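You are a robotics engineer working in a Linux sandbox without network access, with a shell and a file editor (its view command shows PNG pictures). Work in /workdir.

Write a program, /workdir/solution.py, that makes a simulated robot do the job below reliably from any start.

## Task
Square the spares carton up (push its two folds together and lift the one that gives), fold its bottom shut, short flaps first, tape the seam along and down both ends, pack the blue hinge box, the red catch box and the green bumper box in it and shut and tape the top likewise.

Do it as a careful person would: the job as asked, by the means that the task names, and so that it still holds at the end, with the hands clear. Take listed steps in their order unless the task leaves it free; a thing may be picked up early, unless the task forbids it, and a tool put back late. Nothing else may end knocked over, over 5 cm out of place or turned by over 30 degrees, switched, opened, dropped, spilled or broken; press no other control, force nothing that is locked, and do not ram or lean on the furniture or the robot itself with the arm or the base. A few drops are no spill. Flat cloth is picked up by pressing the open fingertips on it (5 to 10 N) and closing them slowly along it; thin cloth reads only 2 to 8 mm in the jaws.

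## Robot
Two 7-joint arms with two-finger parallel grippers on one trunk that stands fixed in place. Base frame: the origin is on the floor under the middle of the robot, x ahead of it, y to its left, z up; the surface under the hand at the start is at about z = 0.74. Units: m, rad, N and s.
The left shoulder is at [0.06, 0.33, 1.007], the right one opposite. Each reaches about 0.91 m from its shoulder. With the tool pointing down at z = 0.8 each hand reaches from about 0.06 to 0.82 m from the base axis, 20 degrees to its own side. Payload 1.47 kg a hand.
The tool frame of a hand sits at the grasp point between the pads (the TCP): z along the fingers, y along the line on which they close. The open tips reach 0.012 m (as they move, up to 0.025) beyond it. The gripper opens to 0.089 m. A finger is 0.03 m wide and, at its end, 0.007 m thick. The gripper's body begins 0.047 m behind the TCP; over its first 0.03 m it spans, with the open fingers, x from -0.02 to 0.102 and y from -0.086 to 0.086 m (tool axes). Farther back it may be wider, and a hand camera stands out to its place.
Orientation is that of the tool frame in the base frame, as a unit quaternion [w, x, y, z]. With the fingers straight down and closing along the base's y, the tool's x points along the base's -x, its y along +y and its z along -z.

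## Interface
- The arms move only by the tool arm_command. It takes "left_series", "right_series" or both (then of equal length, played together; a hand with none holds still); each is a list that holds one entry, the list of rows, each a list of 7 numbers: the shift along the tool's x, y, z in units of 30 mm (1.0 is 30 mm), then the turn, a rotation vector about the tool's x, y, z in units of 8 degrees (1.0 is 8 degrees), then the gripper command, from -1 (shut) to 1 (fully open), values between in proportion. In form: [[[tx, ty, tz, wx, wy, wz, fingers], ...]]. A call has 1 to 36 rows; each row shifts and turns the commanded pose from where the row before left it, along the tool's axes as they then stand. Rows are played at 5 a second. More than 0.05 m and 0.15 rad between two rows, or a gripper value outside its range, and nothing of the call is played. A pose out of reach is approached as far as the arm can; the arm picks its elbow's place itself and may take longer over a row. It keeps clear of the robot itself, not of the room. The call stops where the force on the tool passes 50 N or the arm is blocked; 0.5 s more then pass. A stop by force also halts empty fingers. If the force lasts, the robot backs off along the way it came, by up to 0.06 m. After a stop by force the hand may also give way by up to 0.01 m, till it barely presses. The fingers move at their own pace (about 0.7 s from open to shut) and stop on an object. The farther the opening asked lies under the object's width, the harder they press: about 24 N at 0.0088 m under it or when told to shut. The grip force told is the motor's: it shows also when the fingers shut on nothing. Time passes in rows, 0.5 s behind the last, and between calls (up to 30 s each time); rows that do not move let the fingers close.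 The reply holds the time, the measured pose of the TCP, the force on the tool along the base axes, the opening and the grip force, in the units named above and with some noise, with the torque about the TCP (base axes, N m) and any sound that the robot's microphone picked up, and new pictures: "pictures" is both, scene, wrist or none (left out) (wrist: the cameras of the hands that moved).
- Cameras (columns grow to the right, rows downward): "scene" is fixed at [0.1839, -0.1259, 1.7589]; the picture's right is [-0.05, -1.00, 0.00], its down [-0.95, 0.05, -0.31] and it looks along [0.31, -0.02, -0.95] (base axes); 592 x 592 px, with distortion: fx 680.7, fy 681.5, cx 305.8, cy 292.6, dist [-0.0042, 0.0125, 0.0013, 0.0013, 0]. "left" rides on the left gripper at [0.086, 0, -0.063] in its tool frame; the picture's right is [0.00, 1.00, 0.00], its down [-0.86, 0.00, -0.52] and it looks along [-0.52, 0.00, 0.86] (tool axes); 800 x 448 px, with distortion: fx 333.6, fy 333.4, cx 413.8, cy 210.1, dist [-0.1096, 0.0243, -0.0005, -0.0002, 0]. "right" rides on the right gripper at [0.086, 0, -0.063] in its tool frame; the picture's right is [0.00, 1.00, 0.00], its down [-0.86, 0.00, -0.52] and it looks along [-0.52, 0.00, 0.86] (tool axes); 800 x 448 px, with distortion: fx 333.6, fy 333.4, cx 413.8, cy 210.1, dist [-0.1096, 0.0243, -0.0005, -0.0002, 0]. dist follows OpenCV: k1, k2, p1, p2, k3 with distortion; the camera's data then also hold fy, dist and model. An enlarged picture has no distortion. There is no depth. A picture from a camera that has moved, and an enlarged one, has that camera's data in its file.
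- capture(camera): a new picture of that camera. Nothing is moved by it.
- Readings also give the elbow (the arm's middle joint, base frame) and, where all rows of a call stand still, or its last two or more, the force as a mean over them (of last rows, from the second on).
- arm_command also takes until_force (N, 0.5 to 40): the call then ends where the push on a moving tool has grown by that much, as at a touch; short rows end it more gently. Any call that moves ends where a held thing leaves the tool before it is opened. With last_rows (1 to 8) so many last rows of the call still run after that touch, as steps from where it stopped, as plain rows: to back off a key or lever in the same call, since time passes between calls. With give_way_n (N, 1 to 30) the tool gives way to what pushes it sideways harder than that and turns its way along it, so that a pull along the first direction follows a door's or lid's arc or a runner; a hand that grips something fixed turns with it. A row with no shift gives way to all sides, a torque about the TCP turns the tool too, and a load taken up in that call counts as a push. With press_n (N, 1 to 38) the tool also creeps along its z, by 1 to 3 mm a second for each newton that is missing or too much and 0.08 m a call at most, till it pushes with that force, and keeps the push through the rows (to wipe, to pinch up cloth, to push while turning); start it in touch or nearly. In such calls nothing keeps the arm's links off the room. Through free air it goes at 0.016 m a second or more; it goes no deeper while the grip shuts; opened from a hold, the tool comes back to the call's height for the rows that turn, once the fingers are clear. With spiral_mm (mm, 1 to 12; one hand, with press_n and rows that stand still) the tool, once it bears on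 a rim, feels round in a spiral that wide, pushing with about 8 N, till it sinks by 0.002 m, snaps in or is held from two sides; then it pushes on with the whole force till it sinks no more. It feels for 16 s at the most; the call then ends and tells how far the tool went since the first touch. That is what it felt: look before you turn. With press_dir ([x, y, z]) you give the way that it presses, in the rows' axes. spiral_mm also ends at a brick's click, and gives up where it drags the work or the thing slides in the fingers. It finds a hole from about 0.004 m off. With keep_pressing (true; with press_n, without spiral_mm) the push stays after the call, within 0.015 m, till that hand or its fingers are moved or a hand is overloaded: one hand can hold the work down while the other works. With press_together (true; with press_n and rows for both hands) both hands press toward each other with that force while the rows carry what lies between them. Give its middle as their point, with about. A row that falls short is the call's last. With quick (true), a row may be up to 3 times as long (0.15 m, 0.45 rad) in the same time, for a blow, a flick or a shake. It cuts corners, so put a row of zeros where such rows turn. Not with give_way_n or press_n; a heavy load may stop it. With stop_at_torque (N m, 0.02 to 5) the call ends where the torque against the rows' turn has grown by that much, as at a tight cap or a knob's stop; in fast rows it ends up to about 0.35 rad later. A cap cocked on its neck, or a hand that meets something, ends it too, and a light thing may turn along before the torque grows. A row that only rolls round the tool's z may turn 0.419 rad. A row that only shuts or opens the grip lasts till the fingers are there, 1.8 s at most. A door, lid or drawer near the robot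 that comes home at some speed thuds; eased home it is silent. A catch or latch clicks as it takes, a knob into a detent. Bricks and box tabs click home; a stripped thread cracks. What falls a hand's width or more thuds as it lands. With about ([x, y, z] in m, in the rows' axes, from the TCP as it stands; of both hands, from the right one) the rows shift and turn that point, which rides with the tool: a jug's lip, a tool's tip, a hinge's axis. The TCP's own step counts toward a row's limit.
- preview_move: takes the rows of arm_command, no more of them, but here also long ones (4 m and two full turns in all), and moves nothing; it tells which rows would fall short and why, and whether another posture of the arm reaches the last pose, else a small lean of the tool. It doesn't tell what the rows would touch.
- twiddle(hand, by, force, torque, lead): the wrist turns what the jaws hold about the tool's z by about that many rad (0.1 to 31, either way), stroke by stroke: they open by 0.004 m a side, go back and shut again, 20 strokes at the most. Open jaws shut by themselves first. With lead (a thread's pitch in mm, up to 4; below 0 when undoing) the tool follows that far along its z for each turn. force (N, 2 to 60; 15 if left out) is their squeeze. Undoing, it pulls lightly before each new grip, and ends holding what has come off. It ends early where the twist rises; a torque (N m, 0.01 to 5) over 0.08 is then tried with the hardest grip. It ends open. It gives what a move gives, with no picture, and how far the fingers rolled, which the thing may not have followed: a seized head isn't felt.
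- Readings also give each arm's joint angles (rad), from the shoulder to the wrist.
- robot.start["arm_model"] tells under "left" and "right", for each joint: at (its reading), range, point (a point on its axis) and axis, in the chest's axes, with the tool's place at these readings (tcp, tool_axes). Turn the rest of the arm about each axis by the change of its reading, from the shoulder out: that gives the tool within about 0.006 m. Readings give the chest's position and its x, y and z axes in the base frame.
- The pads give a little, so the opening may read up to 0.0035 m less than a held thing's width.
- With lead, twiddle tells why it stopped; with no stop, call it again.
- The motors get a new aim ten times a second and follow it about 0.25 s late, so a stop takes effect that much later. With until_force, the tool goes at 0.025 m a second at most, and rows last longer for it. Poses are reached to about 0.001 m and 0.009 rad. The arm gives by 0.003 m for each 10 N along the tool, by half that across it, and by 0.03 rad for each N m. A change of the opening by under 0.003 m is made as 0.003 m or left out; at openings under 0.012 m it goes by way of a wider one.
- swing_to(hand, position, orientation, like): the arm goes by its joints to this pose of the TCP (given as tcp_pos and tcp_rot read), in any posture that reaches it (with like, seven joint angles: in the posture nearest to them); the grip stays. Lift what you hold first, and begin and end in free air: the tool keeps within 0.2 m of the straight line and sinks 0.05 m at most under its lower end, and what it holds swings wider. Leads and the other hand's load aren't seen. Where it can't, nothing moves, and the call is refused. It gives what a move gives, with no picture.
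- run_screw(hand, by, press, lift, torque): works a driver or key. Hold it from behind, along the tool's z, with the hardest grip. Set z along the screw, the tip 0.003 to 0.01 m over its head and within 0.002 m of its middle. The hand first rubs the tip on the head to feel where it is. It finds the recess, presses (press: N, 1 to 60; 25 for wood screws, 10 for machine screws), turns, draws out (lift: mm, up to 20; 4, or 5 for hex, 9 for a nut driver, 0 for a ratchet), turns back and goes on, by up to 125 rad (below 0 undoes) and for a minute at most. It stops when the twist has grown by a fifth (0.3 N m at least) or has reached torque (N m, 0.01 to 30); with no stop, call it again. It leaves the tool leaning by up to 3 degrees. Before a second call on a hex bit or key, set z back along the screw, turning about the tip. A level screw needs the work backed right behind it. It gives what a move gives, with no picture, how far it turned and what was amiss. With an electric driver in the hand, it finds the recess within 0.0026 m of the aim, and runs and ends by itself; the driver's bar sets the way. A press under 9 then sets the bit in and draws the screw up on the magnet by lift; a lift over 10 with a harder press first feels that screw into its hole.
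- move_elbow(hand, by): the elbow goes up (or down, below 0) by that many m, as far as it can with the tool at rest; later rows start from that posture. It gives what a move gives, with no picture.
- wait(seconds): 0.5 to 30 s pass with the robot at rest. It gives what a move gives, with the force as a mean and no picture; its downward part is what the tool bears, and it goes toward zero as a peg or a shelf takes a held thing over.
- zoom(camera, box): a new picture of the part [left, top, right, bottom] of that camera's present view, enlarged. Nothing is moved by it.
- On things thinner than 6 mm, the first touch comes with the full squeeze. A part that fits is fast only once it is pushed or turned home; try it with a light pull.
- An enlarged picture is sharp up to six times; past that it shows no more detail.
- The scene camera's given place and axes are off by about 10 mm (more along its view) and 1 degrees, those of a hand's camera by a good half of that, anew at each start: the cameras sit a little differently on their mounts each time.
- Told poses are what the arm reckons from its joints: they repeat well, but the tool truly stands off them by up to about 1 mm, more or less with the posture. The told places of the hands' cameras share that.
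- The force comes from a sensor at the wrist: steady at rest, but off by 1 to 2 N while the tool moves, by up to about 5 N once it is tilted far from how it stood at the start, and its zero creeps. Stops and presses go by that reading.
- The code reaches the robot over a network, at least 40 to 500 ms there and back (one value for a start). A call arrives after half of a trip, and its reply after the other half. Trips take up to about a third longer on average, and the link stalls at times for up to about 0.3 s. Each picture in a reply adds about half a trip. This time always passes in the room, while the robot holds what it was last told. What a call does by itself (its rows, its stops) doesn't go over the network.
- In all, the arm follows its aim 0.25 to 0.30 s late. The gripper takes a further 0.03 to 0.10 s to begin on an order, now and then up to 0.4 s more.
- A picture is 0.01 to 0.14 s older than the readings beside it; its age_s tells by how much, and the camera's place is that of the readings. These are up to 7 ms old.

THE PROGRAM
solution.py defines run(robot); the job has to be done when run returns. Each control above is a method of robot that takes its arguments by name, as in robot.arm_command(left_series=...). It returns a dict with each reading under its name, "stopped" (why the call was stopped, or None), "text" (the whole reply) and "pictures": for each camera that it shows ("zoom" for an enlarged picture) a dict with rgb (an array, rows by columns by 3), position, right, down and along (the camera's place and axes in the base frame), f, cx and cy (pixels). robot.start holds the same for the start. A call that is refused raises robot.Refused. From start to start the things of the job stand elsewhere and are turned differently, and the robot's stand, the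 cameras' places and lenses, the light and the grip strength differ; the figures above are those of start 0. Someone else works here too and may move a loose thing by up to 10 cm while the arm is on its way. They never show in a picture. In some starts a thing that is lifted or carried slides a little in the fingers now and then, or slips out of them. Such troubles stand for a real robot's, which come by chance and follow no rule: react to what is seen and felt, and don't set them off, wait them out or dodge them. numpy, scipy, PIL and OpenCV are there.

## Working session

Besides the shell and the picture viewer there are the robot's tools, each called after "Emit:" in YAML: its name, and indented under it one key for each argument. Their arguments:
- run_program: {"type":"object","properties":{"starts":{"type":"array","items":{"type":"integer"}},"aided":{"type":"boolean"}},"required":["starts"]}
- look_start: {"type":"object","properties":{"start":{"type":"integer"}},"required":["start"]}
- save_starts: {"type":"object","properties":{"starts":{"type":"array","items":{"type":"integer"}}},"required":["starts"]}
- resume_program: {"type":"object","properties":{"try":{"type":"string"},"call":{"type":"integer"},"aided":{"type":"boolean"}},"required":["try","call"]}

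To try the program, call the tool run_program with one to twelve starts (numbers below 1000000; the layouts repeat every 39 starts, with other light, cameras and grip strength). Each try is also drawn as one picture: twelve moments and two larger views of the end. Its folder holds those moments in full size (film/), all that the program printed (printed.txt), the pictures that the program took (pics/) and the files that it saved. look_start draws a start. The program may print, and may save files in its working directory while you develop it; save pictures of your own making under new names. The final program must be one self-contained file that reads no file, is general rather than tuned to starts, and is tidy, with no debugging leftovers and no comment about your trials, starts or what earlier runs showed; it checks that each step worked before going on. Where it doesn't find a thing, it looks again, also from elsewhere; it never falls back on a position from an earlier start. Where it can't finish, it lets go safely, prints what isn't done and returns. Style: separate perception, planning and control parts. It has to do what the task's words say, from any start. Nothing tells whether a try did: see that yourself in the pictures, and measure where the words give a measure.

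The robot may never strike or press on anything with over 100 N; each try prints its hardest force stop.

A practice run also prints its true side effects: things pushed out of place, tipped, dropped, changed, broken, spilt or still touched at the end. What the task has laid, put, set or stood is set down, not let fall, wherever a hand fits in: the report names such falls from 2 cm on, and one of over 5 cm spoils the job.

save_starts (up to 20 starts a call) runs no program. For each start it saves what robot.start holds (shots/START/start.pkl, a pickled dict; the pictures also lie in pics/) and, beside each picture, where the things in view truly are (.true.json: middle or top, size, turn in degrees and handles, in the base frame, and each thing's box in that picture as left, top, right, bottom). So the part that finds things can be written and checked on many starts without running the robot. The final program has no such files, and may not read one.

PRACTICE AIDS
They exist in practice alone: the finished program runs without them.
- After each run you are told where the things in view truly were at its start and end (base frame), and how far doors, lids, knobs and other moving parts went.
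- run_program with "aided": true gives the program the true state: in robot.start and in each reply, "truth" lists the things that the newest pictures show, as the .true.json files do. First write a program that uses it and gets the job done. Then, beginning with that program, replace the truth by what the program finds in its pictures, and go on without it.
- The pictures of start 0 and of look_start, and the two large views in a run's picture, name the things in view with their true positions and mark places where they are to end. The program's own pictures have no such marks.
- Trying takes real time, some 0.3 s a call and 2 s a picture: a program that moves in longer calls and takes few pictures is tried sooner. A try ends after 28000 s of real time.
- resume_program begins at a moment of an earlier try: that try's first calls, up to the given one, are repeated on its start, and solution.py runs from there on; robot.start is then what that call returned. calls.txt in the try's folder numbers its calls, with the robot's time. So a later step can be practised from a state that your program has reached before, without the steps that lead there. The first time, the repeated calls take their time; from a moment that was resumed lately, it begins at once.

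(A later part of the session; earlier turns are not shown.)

View /workdir/out/m.png

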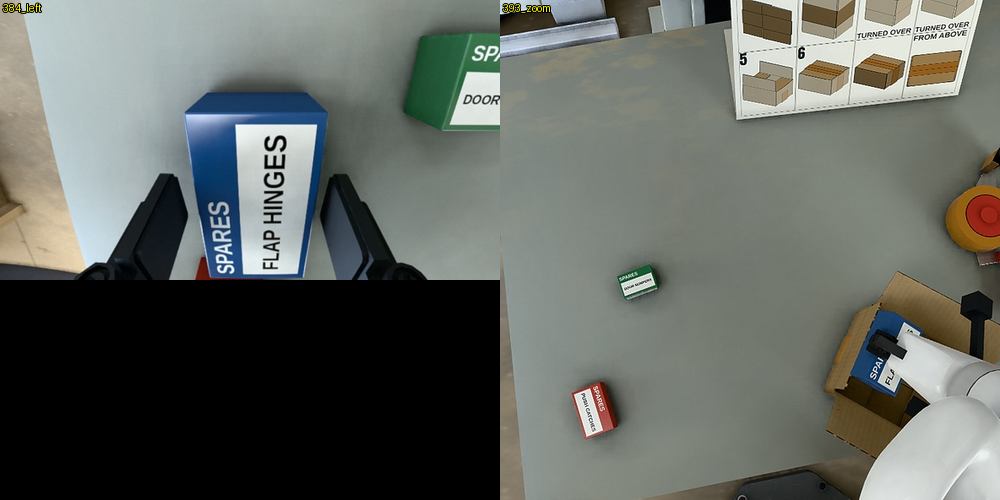

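```bash
cd /workdir; grep -n -A16 "def packing_pose\|def packing_path\|^SLOTS" prog_ctx4/p2*.py | head -60; grep -n -A28 "def pack_box" prog_ctx4/p4*.py
```

```text
352:def packing_pose(carton, grasp, box):
353-    """The hand's pose when the box that it holds meets the carton's floor."""
354-    along, roll = PACKING[box.colour]
355-    placed = replace(box, xy=carton.xy + carton.along[:2] * along, heading=carton.heading + pi / 2 - grasp.turn)
356-    pose = grasp.pose(placed).moved(Z * 2 * CARD)
357-    edge = on_table(placed.xy, 2 * CARD) + carton.along * math.copysign(box.size[1] / 2, roll)
358-    turn = rotation(carton.across * roll)
359-    return Pose(edge + turn @ (pose.p - edge), turn @ pose.R)
360-
361-
362-def spreading_pose(carton):
363-    """Shut fingertips between the two boxes at the carton's ends."""
364-    tips = on_table(carton.xy, 0.021) + carton.along * PACKING["green"][0]
365-    return fingertips_at(tips, leaning(carton.across, PACKING_LEAN, carton.across), SHUT)
356:    def pack_box(self, colour):
357-        arms, box = self.arms, self.boxes[colour]
358-        grasp = packing_grasp(box, self.others(colour), arms.models)
359-        self.pick_box(colour, grasp)
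360-        pose = packing_pose(self.carton, grasp, box)
361-        above = pose.moved(Z * 0.19 + self.carton.along * 0.03 * np.sign(PACKING[colour][1]))
362-        arms.go_over({"left": above}, self.safe_height)
363-        arms.move({"left": above})
364-        for dz in (0.12, 0.08, 0.04, 0.02, 0.008):
365-            arms.move({"left": pose.moved((above.p - pose.p) * dz / 0.19)}, speed=0.06)
366-        self.set_down("left", pose, box.size[1] + 0.006)
367-        arms.move({"left": [arms.aim["left"].backed(0.03), above]}, speed=0.06)
368-        del self.boxes[colour]
369-        self.see_carton()
370-
371-    def spread_boxes(self):
372-        arms, pose = self.arms, spreading_pose(self.carton)
373-        arms.go_over({"left": pose}, self.safe_height)
374-        arms.move({"left": pose.moved(Z * 0.035)}, speed=0.1)
375-        arms.touch("left", pose)
376-        snap(self)
377-        arms.move({"left": [pose.opened(gap) for gap in (0.03, 0.045, 0.058, 0.068)]})
378-        arms.set_gap("left", 0.055)
379-        self.see_carton()
380-
381-    def pack(self):
382-        self.splay_long_flaps()
383-        self.pack_box("blue")
384-        self.pack_box("red")
```

```bash
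cd /workdir && wc -l prog/*.py && ls runs | tail -8
```

```text
   172 prog/dev.py
   286 prog/p0_base.py
   398 prog/p1_perception.py
   413 prog/p2_planning.py
   210 prog/p3_control.py
   577 prog/p4_job.py
  2056 total
052_start3
053_start3
054_start29
055_start29
056_start29
057_start29
058_start29
059_start29
```

```bash
cd /workdir && cat prog/p0_base.py && cat prog/dev.py && cat tools/mk.py
```

```text
"""Squares a flat carton up, shuts and tapes its bottom, packs three boxes and shuts and tapes its top.

The parts of this file: geometry and the shapes of things, perception (the two hand cameras),
planning (poses and paths), control (the arms), and the job itself.
"""
import itertools
import math
import re
from contextlib import suppress
from dataclasses import dataclass, field, replace
from functools import lru_cache, partial
from math import cos, pi, radians as rad, sin

import cv2
import numpy as np
from scipy.ndimage import map_coordinates
from scipy.spatial.transform import Rotation


class Failure(Exception):
    """A step could not be done."""


# ======================================================================================
# Geometry
# ======================================================================================

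X, Y, Z = np.eye(3)
HANDS = ("left", "right")
SIDE = {"left": -1, "right": 1}  # the end or side of the carton at which each hand works
TABLE = 0.74


def norm(v):
    return float(np.linalg.norm(v))


def unit(v):
    return np.asarray(v, float) / norm(v)


def level(heading):
    """The horizontal unit vector with this heading."""
    return np.array([cos(heading), sin(heading), 0.0])


def on_table(xy, height=0.0):
    return np.array([xy[0], xy[1], TABLE + height])


def wrap(angle, period=2 * pi):
    return (angle + period / 2) % period - period / 2


def rotation(vector):
    return cv2.Rodrigues(np.asarray(vector, float))[0]


def rotation_vector(matrix):
    return Rotation.from_matrix(matrix).as_rotvec()


def frame(z, x):
    """Axes with this z, and with x as near as can be to the one given."""
    z = unit(z)
    x = unit(x - z * (x @ z))
    return np.column_stack([x, np.cross(z, x), z])


def leaning(ahead, lean, camera=None):
    """Axes of a hand that points down, its tips leading toward `ahead`; the camera trails unless told."""
    return frame(ahead * sin(lean) - Z * cos(lean), -ahead if camera is None else camera)


@dataclass(frozen=True)
class Pose:
    """Place and axes of a TCP, and the opening of the jaws (None: as they are)."""
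    p: np.ndarray
    R: np.ndarray
    gap: float = None

    def moved(self, shift):
        return replace(self, p=self.p + shift)

    def backed(self, distance):
        return self.moved(-self.R[:, 2] * distance)

    def at_height(self, z):
        return self.moved(Z * (z - self.p[2]))

    def opened(self, gap):
        return replace(self, gap=gap)

    def then(self, other):
        """The pose that is `other` when seen from this one."""
        return Pose(self.p + self.R @ other.p, self.R @ other.R)

    def inverse(self):
        return Pose(-self.R.T @ self.p, self.R.T)

    def is_near(self, other, distance, angle):
        return norm(self.p - other.p) < distance and norm(rotation_vector(self.R.T @ other.R)) < angle

    def nudged(self, v):
        """Shifted by v[:3] and turned by v[3:], in its own axes."""
        return self.then(Pose(v[:3], rotation(v[3:])))


# ======================================================================================
# Shapes of the hand and of the things
# ======================================================================================

OPEN, SHUT = 0.0887, 0.0
FINGER_HALF_WIDTH = 0.0155
FINGER_THICKNESS = 0.0075
CAMERA_PLACE = np.array([0.086, 0.0, -0.063])
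CAMERA_PITCH = rad(31)


def tip_reach(gap):
    """How far the fingertips stand beyond the TCP; they swing on links as the jaws open."""
    return math.sqrt(0.055 ** 2 - (gap / 2 - 0.0082) ** 2) - 0.030


def fingertips_at(point, axes, gap, x=0.0, y=0.0):
    """The pose that puts the spot (x, y) of the plane of the fingertips at `point`."""
    return Pose(point - axes @ [x, y, tip_reach(gap)], axes, gap)


@dataclass(frozen=True)
class Block:
    """A cuboid: its middle, its axes as columns and its half sizes. With no height it is a disc."""
    middle: np.ndarray
    axes: np.ndarray
    half: np.ndarray

    def points(self, shares, inset=0.0):
        """The points of a grid through the block; `shares` runs from -1 to 1 along each of its axes."""
        grid = np.array(list(itertools.product(*shares))) * np.maximum(self.half - inset, 0)
        return self.middle + grid @ self.axes.T

    def corners(self):
        return self.points([(-1, 1)] * 3)


CARD = 0.0035
LENGTH, WIDTH = 0.200, 0.140  # inside the carton
LONG_WALL, SHORT_WALL = 0.101, 0.0935  # heights, from crease to crease
FLAP = 0.071
FLAP_INSET = 0.003
FLAT_CORNER = rad(2)
LYING, BOTTOM_UP, UPRIGHT = "lying", "bottom up", "upright"
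LONG_FLAPS, SHORT_FLAPS = {"left": 0, "right": 2}, {"left": 3, "right": 1}  # the walls, by the hand that folds them


@dataclass(frozen=True)
class Carton:
    """The carton. `xy` is its axis when it stands, and the middle of its lowest wall when it lies.

    `corner` is the angle at its folds (near 0: flat). `flaps` holds the angles (0: open, pi/2: shut)
    of the four flaps at its upper end, or the end left of `heading` when it lies, then of the other four.
    """
    stance: str
    xy: np.ndarray
    heading: float
    corner: float = pi / 2
    flaps: np.ndarray = field(default_factory=lambda: np.zeros(8))

    @property
    def along(self):
        return level(self.heading)

    @property
    def across(self):
        return level(self.heading + pi / 2)

    @property
    def middle(self):
        if self.stance == LYING:
            slant = self.along * cos(self.corner) + Z * sin(self.corner)
            return on_table(self.xy, CARD) + slant * WIDTH / 2
        return on_table(self.xy, LONG_WALL / 2 + (FLAP if self.stance == BOTTOM_UP else CARD / 2))

    @property
    def top(self):
        """The middle of the upper face of the standing carton, once that is shut."""
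        return self.middle + Z * (LONG_WALL + CARD) / 2

    def parameters(self):
        return np.r_[self.xy, self.heading, self.corner, self.flaps]

    def with_parameters(self, v):
        return replace(self, xy=v[:2], heading=v[2], corner=v[3], flaps=v[4:])

    def with_flap(self, i, angle):
        return replace(self, flaps=np.where(np.arange(8) == i, angle, self.flaps))

    def is_at(self, place, distance, angle):
        return (self.stance == place.stance and norm(self.xy - place.xy) < distance
                and abs(wrap(self.heading - place.heading)) < angle)

    def walls(self):
        """The four walls, with axes that run round the carton, outward and toward its upper end."""
        along = self.along
        inward, axis = (Z, self.across) if self.stance == LYING else (self.across, Z)
        slant = along * cos(self.corner) + inward * sin(self.corner)
        end = along * sin(self.corner) - inward * cos(self.corner)
        return [Block(self.middle + offset + outward * CARD / 2, np.column_stack([run, outward, axis]),
                      np.array([length, CARD, height]) / 2)
                for offset, run, outward, length, height in ((-slant * WIDTH / 2, along, -inward, LENGTH, LONG_WALL),
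                                                             (along * LENGTH / 2, slant, end, WIDTH, SHORT_WALL),
                                                             (slant * WIDTH / 2, along, inward, LENGTH, LONG_WALL),
                                                             (-along * LENGTH / 2, slant, -end, WIDTH, SHORT_WALL))]

    def blocks(self):
        walls = self.walls()
        return walls + [flap_of(wall, angle, end) for end, angles in ((1, self.flaps[:4]), (-1, self.flaps[4:]))
                        for wall, angle in zip(walls, angles)]


def flap_of(wall, angle, end=1):
    """The flap at one end of a wall, with axes along its crease, out of its face and toward its free edge."""
    run, outward, axis = wall.axes.T
    way, face = end * axis * cos(angle) - outward * sin(angle), outward * cos(angle) + end * axis * sin(angle)
    return Block(wall.middle + end * axis * wall.half[2] + way * FLAP / 2, np.column_stack([run, face, way]),
                 np.array([wall.half[0] - FLAP_INSET, CARD / 2, FLAP / 2]))


BOX_SIZES = {"blue": (0.095, 0.052, 0.036), "red": (0.075, 0.048, 0.038), "green": (0.060, 0.040, 0.028)}


@dataclass(frozen=True)
class Box:
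    """A box on the table; `size` is its length (along `heading`), width and height as it lies."""
    colour: str
    xy: np.ndarray
    heading: float
    size: tuple

    def parameters(self):
        return np.r_[self.xy, self.heading]

    def with_parameters(self, v):
        return replace(self, xy=v[:2], heading=v[2])

    def is_at(self, place, distance, angle):
        return (self.size == place.size and norm(self.xy - place.xy) < distance
                and abs(wrap(self.heading - place.heading, pi)) < angle)

    def blocks(self):
        return [Block(on_table(self.xy, self.size[2] / 2), rotation(Z * self.heading), np.array(self.size) / 2)]


# The tape gun's own axes: x from the handle to the nose, z along the roller, origin in its middle.
GUN_HALF_THICKNESS = 0.029
GUN_ROLLER = np.array([0.1415, -0.0505, 0.0])
GUN_GRIP = np.array([-0.058, -0.017, 0.003])
GUN_HANDLE_WIDTH = 0.022
ROLLER_RADIUS = 0.012
GUN_CORE = Block(np.array([0.0363, 0.010, 0.0264]), np.eye(3), np.array([0.0373, 0.0373, 0.0]))
GUN_HANDLE = Block(np.array([-0.0885, -0.017, 0.0]), np.eye(3), np.array([0.063, 0.0107, 0.0114]))


@dataclass(frozen=True)
class Gun:
    """The tape gun, at `pose` nudged by `nudge`. Its blocks are its red parts: the roll's core and the handle."""
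    pose: Pose
    nudge: np.ndarray = field(default_factory=lambda: np.zeros(6))

    @staticmethod
    def lying(xy, heading):
        return Gun(Pose(on_table(xy, GUN_HALF_THICKNESS), rotation(Z * heading)))

    @property
    def place(self):
        return self.pose.nudged(self.nudge)

    def parameters(self):
        return self.nudge

    def with_parameters(self, v):
        return replace(self, nudge=v)

    def blocks(self):
        place = self.place
        return [Block(place.p + place.R @ part.middle, place.R, part.half) for part in (GUN_CORE, GUN_HANDLE)]


# ================= DEV HARNESS (not part of the final program) =================
import base64, pickle, time, traceback, os, functools, sys
from scipy.optimize import least_squares
LOGF = open('log.txt', 'w'); JLOG = open('joints.txt', 'w')
def log(*a): print(*a, file=LOGF, flush=True)
def f3(v, n=3): return '(' + ','.join(('%.' + str(n) + 'f') % x for x in v) + ')'
def show(t):
    if isinstance(t, Carton): return f"{t.stance} {f3(t.xy,4)} h{math.degrees(t.heading):.1f} a{math.degrees(t.corner):.1f} {f3(np.degrees(t.flaps),0)}"
    if isinstance(t, Box): return f"{t.colour} {f3(t.xy,4)} h{math.degrees(t.heading):.1f}" + ('' if t.size == BOX_SIZES[t.colour] else ' ON SIDE')
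    if isinstance(t, Gun): return f"gun {f3(t.place.p,4)} h{math.degrees(math.atan2(t.place.R[1,0],t.place.R[0,0])):.1f}"
    if isinstance(t, Pose): return f"pose {f3(t.p,4)} z{f3(t.R[:,2])}"
    return str(t)
class Spy:
    def __init__(s, r, n, model):
        s._r = r; s.n = n; s.start = dict(r.start); s.Refused = r.Refused; s.job = None; s.truth = None
        if model: s.start.update(model)
    def __getattr__(s, name):
        def call(**k):
            try: r = getattr(s._r, name)(**k)
            except s.Refused as e: s.n += 1; log(f'[{s.n}] {name} REFUSED {e}'); raise
            s.n += 1; s.truth = r.get('truth')
            if name in ('capture', 'zoom'): return r
            B = np.c_[s.job.carton.along, s.job.carton.across, Z] if s.job and s.job.carton else np.eye(3)
            o = f"[{s.n}] {r['clock']:.0f}s " + (name if name != 'arm_command' else 'x%d' % len([v for kk, v in k.items() if 'series' in kk][0][0]))
            for h in HANDS:
                F = B.T @ r[h + '_ft_force']
                if h + '_series' in k or norm(F) > 4 or k.get('hand') == h:
                    o += f" |{h[0]} F{f3(F,1)}"
                    if s.job and h + '_series' in k:
                        e = B.T @ (np.array(r[h + '_tcp_pos']) - s.job.arms.aim[h].p) * 1000
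                        if norm(e) > 1.5: o += f" e{f3(e,0)}"
                        w, x, y, z = r[h + '_tcp_rot']; e = np.degrees(B.T @ rotation_vector(Rotation.from_quat([x, y, z, w]).as_matrix() @ s.job.arms.aim[h].R.T))
                        if norm(e) > .8: o += f" r{f3(e,1)}"
                    if r[h + '_gripper_force'] > 3 and r[h + '_finger_gap'] > .003: o += ' g%.1f' % (r[h + '_finger_gap'] * 1000)
            odd = [l for l in r['text'].split('\n') if not l.startswith(('left_', 'right_', 'chest', 'clock', 'left joints', 'right joints'))]
            if odd: o += ' !! ' + ' '.join(odd).replace('approached as far as the arm can', '').replace('the force on the tool changed by as much as was asked', 'touch').split('; the commanded')[0][:160]
            if 'out of reach' in r['text'] or name in ('swing_to', 'move_elbow'): o += ''.join(f" {h[0]}q{f3(r[h + '_joint angles'],2)} el{f3(r[h + '_elbow'],2)}" for h in HANDS if h + ' hand out' in r['text'] or k.get('hand') == h)
            log(o); JLOG.write(f"{s.n} " + ' '.join(f3(r[h + '_joint angles'],2) + f3(r[h + '_elbow'],2) for h in HANDS) + '\n'); JLOG.flush(); return r
        return call

def things(views):
    return {t['name']: t for v in views for t in (getattr(v, 'truth', None) or v.picture.get('truth') or [])}
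def true_carton(views, guess):
    T = {k.replace('spares carton', '').strip(): t for k, t in things(views).items() if 'carton' in k}
    if guess is None or guess.stance == LYING and not guess.flaps.any():
        t = T['inside']; h = rad(t['yaw'])
        a = rad(T['left wall']['now']) if 'left wall' in T else (rad(180 - T['back wall']['now']) if 'back wall' in T else guess.corner)
        return Carton(LYING, np.array(t['top'][:2]) + .045 * level(h + pi / 2)[:2], h if guess is None else guess.heading + wrap(h - guess.heading), a)
    F = [t for k, t in T.items() if k.endswith('flap')]; P = np.array([t['pivot'] for t in F])
    def hinges(c): return np.array([w.middle + e * w.axes[:, 2] * w.half[2] for e in (1, -1) for w in c.walls()])
    def res(v):
        H = hinges(guess.with_parameters(np.r_[v, guess.flaps])); d = P[:, None] - H[None]
        return np.r_[d[np.arange(len(P)), np.linalg.norm(d, axis=2).argmin(1)].ravel(), 1e-3 * (v[3] - guess.corner)]
    v0 = guess.parameters()[:4].copy(); v0[:2] += (P.mean(0) - guess.middle)[:2] * (len(P) == 8)
    r = least_squares(res, v0); c = guess.with_parameters(np.r_[r.x, guess.flaps]); fl = guess.flaps.copy()
    for t, i in zip(F, np.linalg.norm(P[:, None] - hinges(c)[None], axis=2).argmin(1)): fl[i] = rad(t['now'])
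    if abs(r.fun).max() > .004: log('   truth misfit', len(P), abs(r.fun).max())
    return replace(c, flaps=fl)
def true_box(views, colour):
    t = [t for k, t in things(views).items() if k.startswith(colour) and 'box' in k]
    if t and t[0]['tilt'] > 3: log('   box tilted', t[0])
    return Box(colour, np.array(t[0]['centre'][:2]), rad(t[0]['yaw']), BOX_SIZES[colour]) if t else None
def true_gun(views):
    t = next((t for k, t in things(views).items() if 'tape gun' in k), None)
    return Gun.lying(np.array(t['centre'][:2]), rad(t['yaw'])) if t else None
def true_hold(view):
    t = next((t for k, t in things([view]).items() if 'tape gun' in k), None); p, R = view.tool.p, view.tool.R
    if not t: return None
    c = R.T @ (np.array(t['centre']) - p); h = R.T @ (np.array(t['handles'][0]) - p)
    v = GUN_HOLD.R.T @ Y; u = c - h; u = unit(u - v * (u @ v)); G = np.c_[u, v, np.cross(u, v)]
    return Pose(-G.T @ c, G.T)

SPY = None
COUNT = {}
def enc(o):
    if isinstance(o, (Carton, Box, Gun, Pose, Grasp, Camera)): return ('@', type(o).__name__, {k: enc(v) for k, v in o.__dict__.items()})
    if isinstance(o, dict): return {k: enc(v) for k, v in o.items()}
    if isinstance(o, list): return [enc(v) for v in o]
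    return o
def dec(o):
    if isinstance(o, tuple) and len(o) == 3 and isinstance(o[0], str) and o[0] == '@': return globals()[o[1]](**dec(o[2]))
    if isinstance(o, dict): return {k: dec(v) for k, v in o.items()}
    if isinstance(o, list): return [dec(v) for v in o]
    return o
def keep(tag, views, **more):
    os.makedirs('looks', exist_ok=True)
    for v in views:
        f = f"looks/v{v.picture['n']:04d}.pkl"
        if not os.path.exists(f): pickle.dump(dict(v.picture, rgb=cv2.imencode('.png', v.picture['rgb'])[1], tool=enc(v.tool)), open(f, 'wb'))
    pickle.dump(dict(tag=tag, more=enc(more), views=[v.picture['n'] for v in views], cameras=enc(SPY.job.scene.cameras)),
                open(f'looks/{SPY.n:04d}_{tag}_{len(os.listdir("looks"))}.pkl', 'wb'))
_picture = Arms.picture
def picture(self, hand):
    p = _picture(self, hand); return dict(p, truth=self.robot.truth, hand=hand, n=self.robot.n)
Arms.picture = picture
def diff(a, b):
    if b is None or a is None: return ''
    if isinstance(a, Carton):
        return f" ERR {f3(np.c_[a.along, a.across][:2].T @ (a.xy - b.xy) * 1000, 1)} h{math.degrees(wrap(a.heading - b.heading)):.1f} a{math.degrees(a.corner - b.corner):.1f} true{f3(np.degrees(b.flaps[:4]), 0)}"
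    if isinstance(a, Box): return f" ERR {f3((a.xy - b.xy) * 1000, 1)} h{math.degrees(wrap(a.heading - b.heading, pi)):.1f}"
    if isinstance(a, Gun): a, b = a.place, b.place
    return f" ERR {f3((a.p - b.p) * 1000, 1)} r{f3(np.degrees(rotation_vector(a.R @ b.R.T)), 1)}"
def watched(name, truth):
    f = globals()[name]
    def g(views, *a, **k):
        t0 = time.process_time(); r = f(views, *a, **k); dt = time.process_time() - t0
        vs = list(views) if isinstance(views, (list, tuple)) else [views]
        if not vs: return r
        o = f"{show(r[0])} s={r[1]:.2f}" if isinstance(r, tuple) else str(r if not isinstance(r, list) else np.round(r, 2))
        if things(vs) and truth:
            try: o += diff(r[0], truth(vs, r[0], *a, **k))
            except Exception as e: o += f' (no truth {e!r})'
        log(f'  >> {name}[{len(vs)}] {o} {dt:.1f}s'); keep(name, vs, args=list(a), kw=k, result=r[0] if isinstance(r, tuple) else r); return r
    globals()[name] = g
watched('find_flat_carton', lambda v, r, *a: true_carton(v, r))
watched('find_carton', lambda v, r, *a: true_carton(v[-1:], replace(r, flaps=r.flaps + 1e-9)))
watched('find_box', lambda v, r, colour, gun: true_box(v, colour))
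watched('find_gun', lambda v, r: true_gun(v))
watched('find_gun_hold', lambda v, r, *a: true_hold(v[0]))
watched('find_box_again', lambda v, r, box: true_box(v, box.colour))
for _n in ('find_tape', 'shows_inside'): watched(_n, None)

def pack_state(job):
    return dict(job=enc({k: v for k, v in job.__dict__.items() if k not in ('arms', 'scene')}), aim=enc(job.arms.aim), loads=job.arms.loads,
                scene=enc({k: v for k, v in job.scene.__dict__.items() if k != 'arms'}), n=job.arms.robot.n,
                model={k: job.arms.robot.start[k] for k in ('arm_model', 'chest position', 'chest axes')})
def where(e): return '>'.join(f.name for f in traceback.extract_tb(e.__traceback__) if f.name not in ('g', 'run', 'persist'))
def traced(name, f):
    @functools.wraps(f)
    def g(self, *a, **k):
        if name == 'let_go':
            e = sys.exc_info()[1]; log('!!!! RETRY', repr(e), where(e)); print('retry @%d' % SPY.n, e, '|', where(e)); snap(self, .3)
            SPY.retries += 1
            if SPY.retries > DEV['retries']: raise KeyboardInterrupt
        COUNT[name, str(a[:1])[:14]] = COUNT.get((name, str(a[:1])[:14]), 0) + 1
        if COUNT[name, str(a[:1])[:14]] > 5 + DEV['retries'] and name not in ('park_boxes', 'bring_carton', 'put_box'): print('loop in', name); raise KeyboardInterrupt
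        log(f'-- {name}', *[show(x) for x in a if not isinstance(x, (dict, list)) and not callable(x)], f'@{self.arms.robot.n}')
        pickle.dump(pack_state(self), open(f'states/{self.arms.robot.n:04d}.pkl', 'wb'))
        return f(self, *a, **k)
    return g
os.makedirs('states', exist_ok=True)
for _n, _f in list(vars(Job).items()):
    if callable(_f) and not _n.startswith('_') and _n not in ('steps', 'persist', 'go_over', 'is_unhandy', 'step_aside', 'hold_flap', 'hover_at_box', 'hover'): setattr(Job, _n, traced(_n, _f))
def snap(job, half=.22, at=None):
    if not job.carton: return
    r = job.arms.robot; cam = dict(position=np.array([.184, -.126, 1.759]), right=np.array([-.05, -1, 0]), down=np.array([-.95, .05, -.31]), along=np.array([.31, -.02, -.95]))
    if 'scene' in r.start.get('pictures', {}): cam = {k: np.array(r.start['pictures']['scene'][k]) for k in cam}
    d = (job.carton.middle if at is None else at) - cam['position']; z = d @ cam['along']; k = min(half * 680 / z, 295)
    u = np.clip(300 + 680 * (d @ cam['right']) / z, k, 592 - k); v = np.clip(296 + 680 * (d @ cam['down']) / z, k, 592 - k)
    r.zoom(camera='scene', box=[int(u - k), int(v - k), int(u + k), int(v + k)])
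    log('   snap', ' '.join(f"{''.join(w[:2] if i == 0 else w[0] for i, w in enumerate(t['name'].split()[2:]))}={t['now']:.0f}" for t in r.truth or [] if 'now' in t),
        *[f"{t['name'][:3]}{f3(np.c_[job.carton.along, job.carton.across, Z].T @ (np.array(t['centre']) - on_table(job.carton.xy)))}y{(t['yaw'] - math.degrees(job.carton.heading)) % 180:.0f}t{t['tilt']:.0f}" for t in r.truth or [] if t['name'].endswith(' box') and norm(np.array(t['centre'][:2]) - job.carton.xy) < .15])
def run(robot):
    global SPY
    st = pickle.loads(base64.b64decode(DEV['state'])) if DEV['state'] else None
    SPY = spy = Spy(robot, st['n'] if st else 0, st and st['model']); job = Job(spy); spy.job = job; spy.retries = 0; t0 = time.process_time()
    if st: job.__dict__.update(dec(st['job'])); job.arms.aim = dec(st['aim']); job.arms.loads = st['loads']; job.scene.__dict__.update(dec(st['scene']))
    try:
        if 'experiment' in globals(): experiment(job)
        else:
            for i, (name, step) in list(enumerate(job.steps()))[DEV['first']:DEV['last']]:
                log(f'==== step {i} {name} @{spy.n}'); job.persist(step)
        log('FINISHED'); print('finished @%d' % spy.n)
    except KeyboardInterrupt: log('FAILED too many retries')
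    except Exception as e:
        log('FAILED', ''.join(traceback.format_exception(e)[-4:]) if not isinstance(e, Failure) else repr(e) + ' in ' + where(e))
        print('FAILED', repr(e), where(e))
        try: snap(job, .3)
        except Exception: pass
    pickle.dump(pack_state(job), open(f'states/{spy.n:04d}.pkl', 'wb')); log('end @%d cpu %.0f' % (spy.n, time.process_time() - t0))
#!/usr/bin/env python3
"""mk.py final | mk.py [-t] [-s TRY:CALL] [-f first] [-l last] [-x exp.py]"""
import sys,argparse,base64,glob,os,py_compile
os.chdir('/workdir')
src=''.join(open(f).read() for f in sorted(glob.glob('prog/p[0-9]*.py')))
if sys.argv[1:]!=['final']:
    a=argparse.ArgumentParser(); a.add_argument('-r',type=int,default=6); a.add_argument('-s'); a.add_argument('-f',type=int,default=0); a.add_argument('-l',type=int,default=99); a.add_argument('-x'); a=a.parse_args()
    st=None
    if a.s:
        t,n=a.s.split(':'); st=base64.b64encode(open(glob.glob(f'runs/{t}*/states/{int(n):04d}.pkl')[0],'rb').read()).decode()
    src+=f"\nDEV={dict(retries=a.r,state=st,first=a.f,last=a.l)!r}\n"+open('prog/dev.py').read()+(open(a.x).read() if a.x else '')
open('solution.py','w').write(src); py_compile.compile('solution.py',doraise=True); print('built',len(src.split('\n')))
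```

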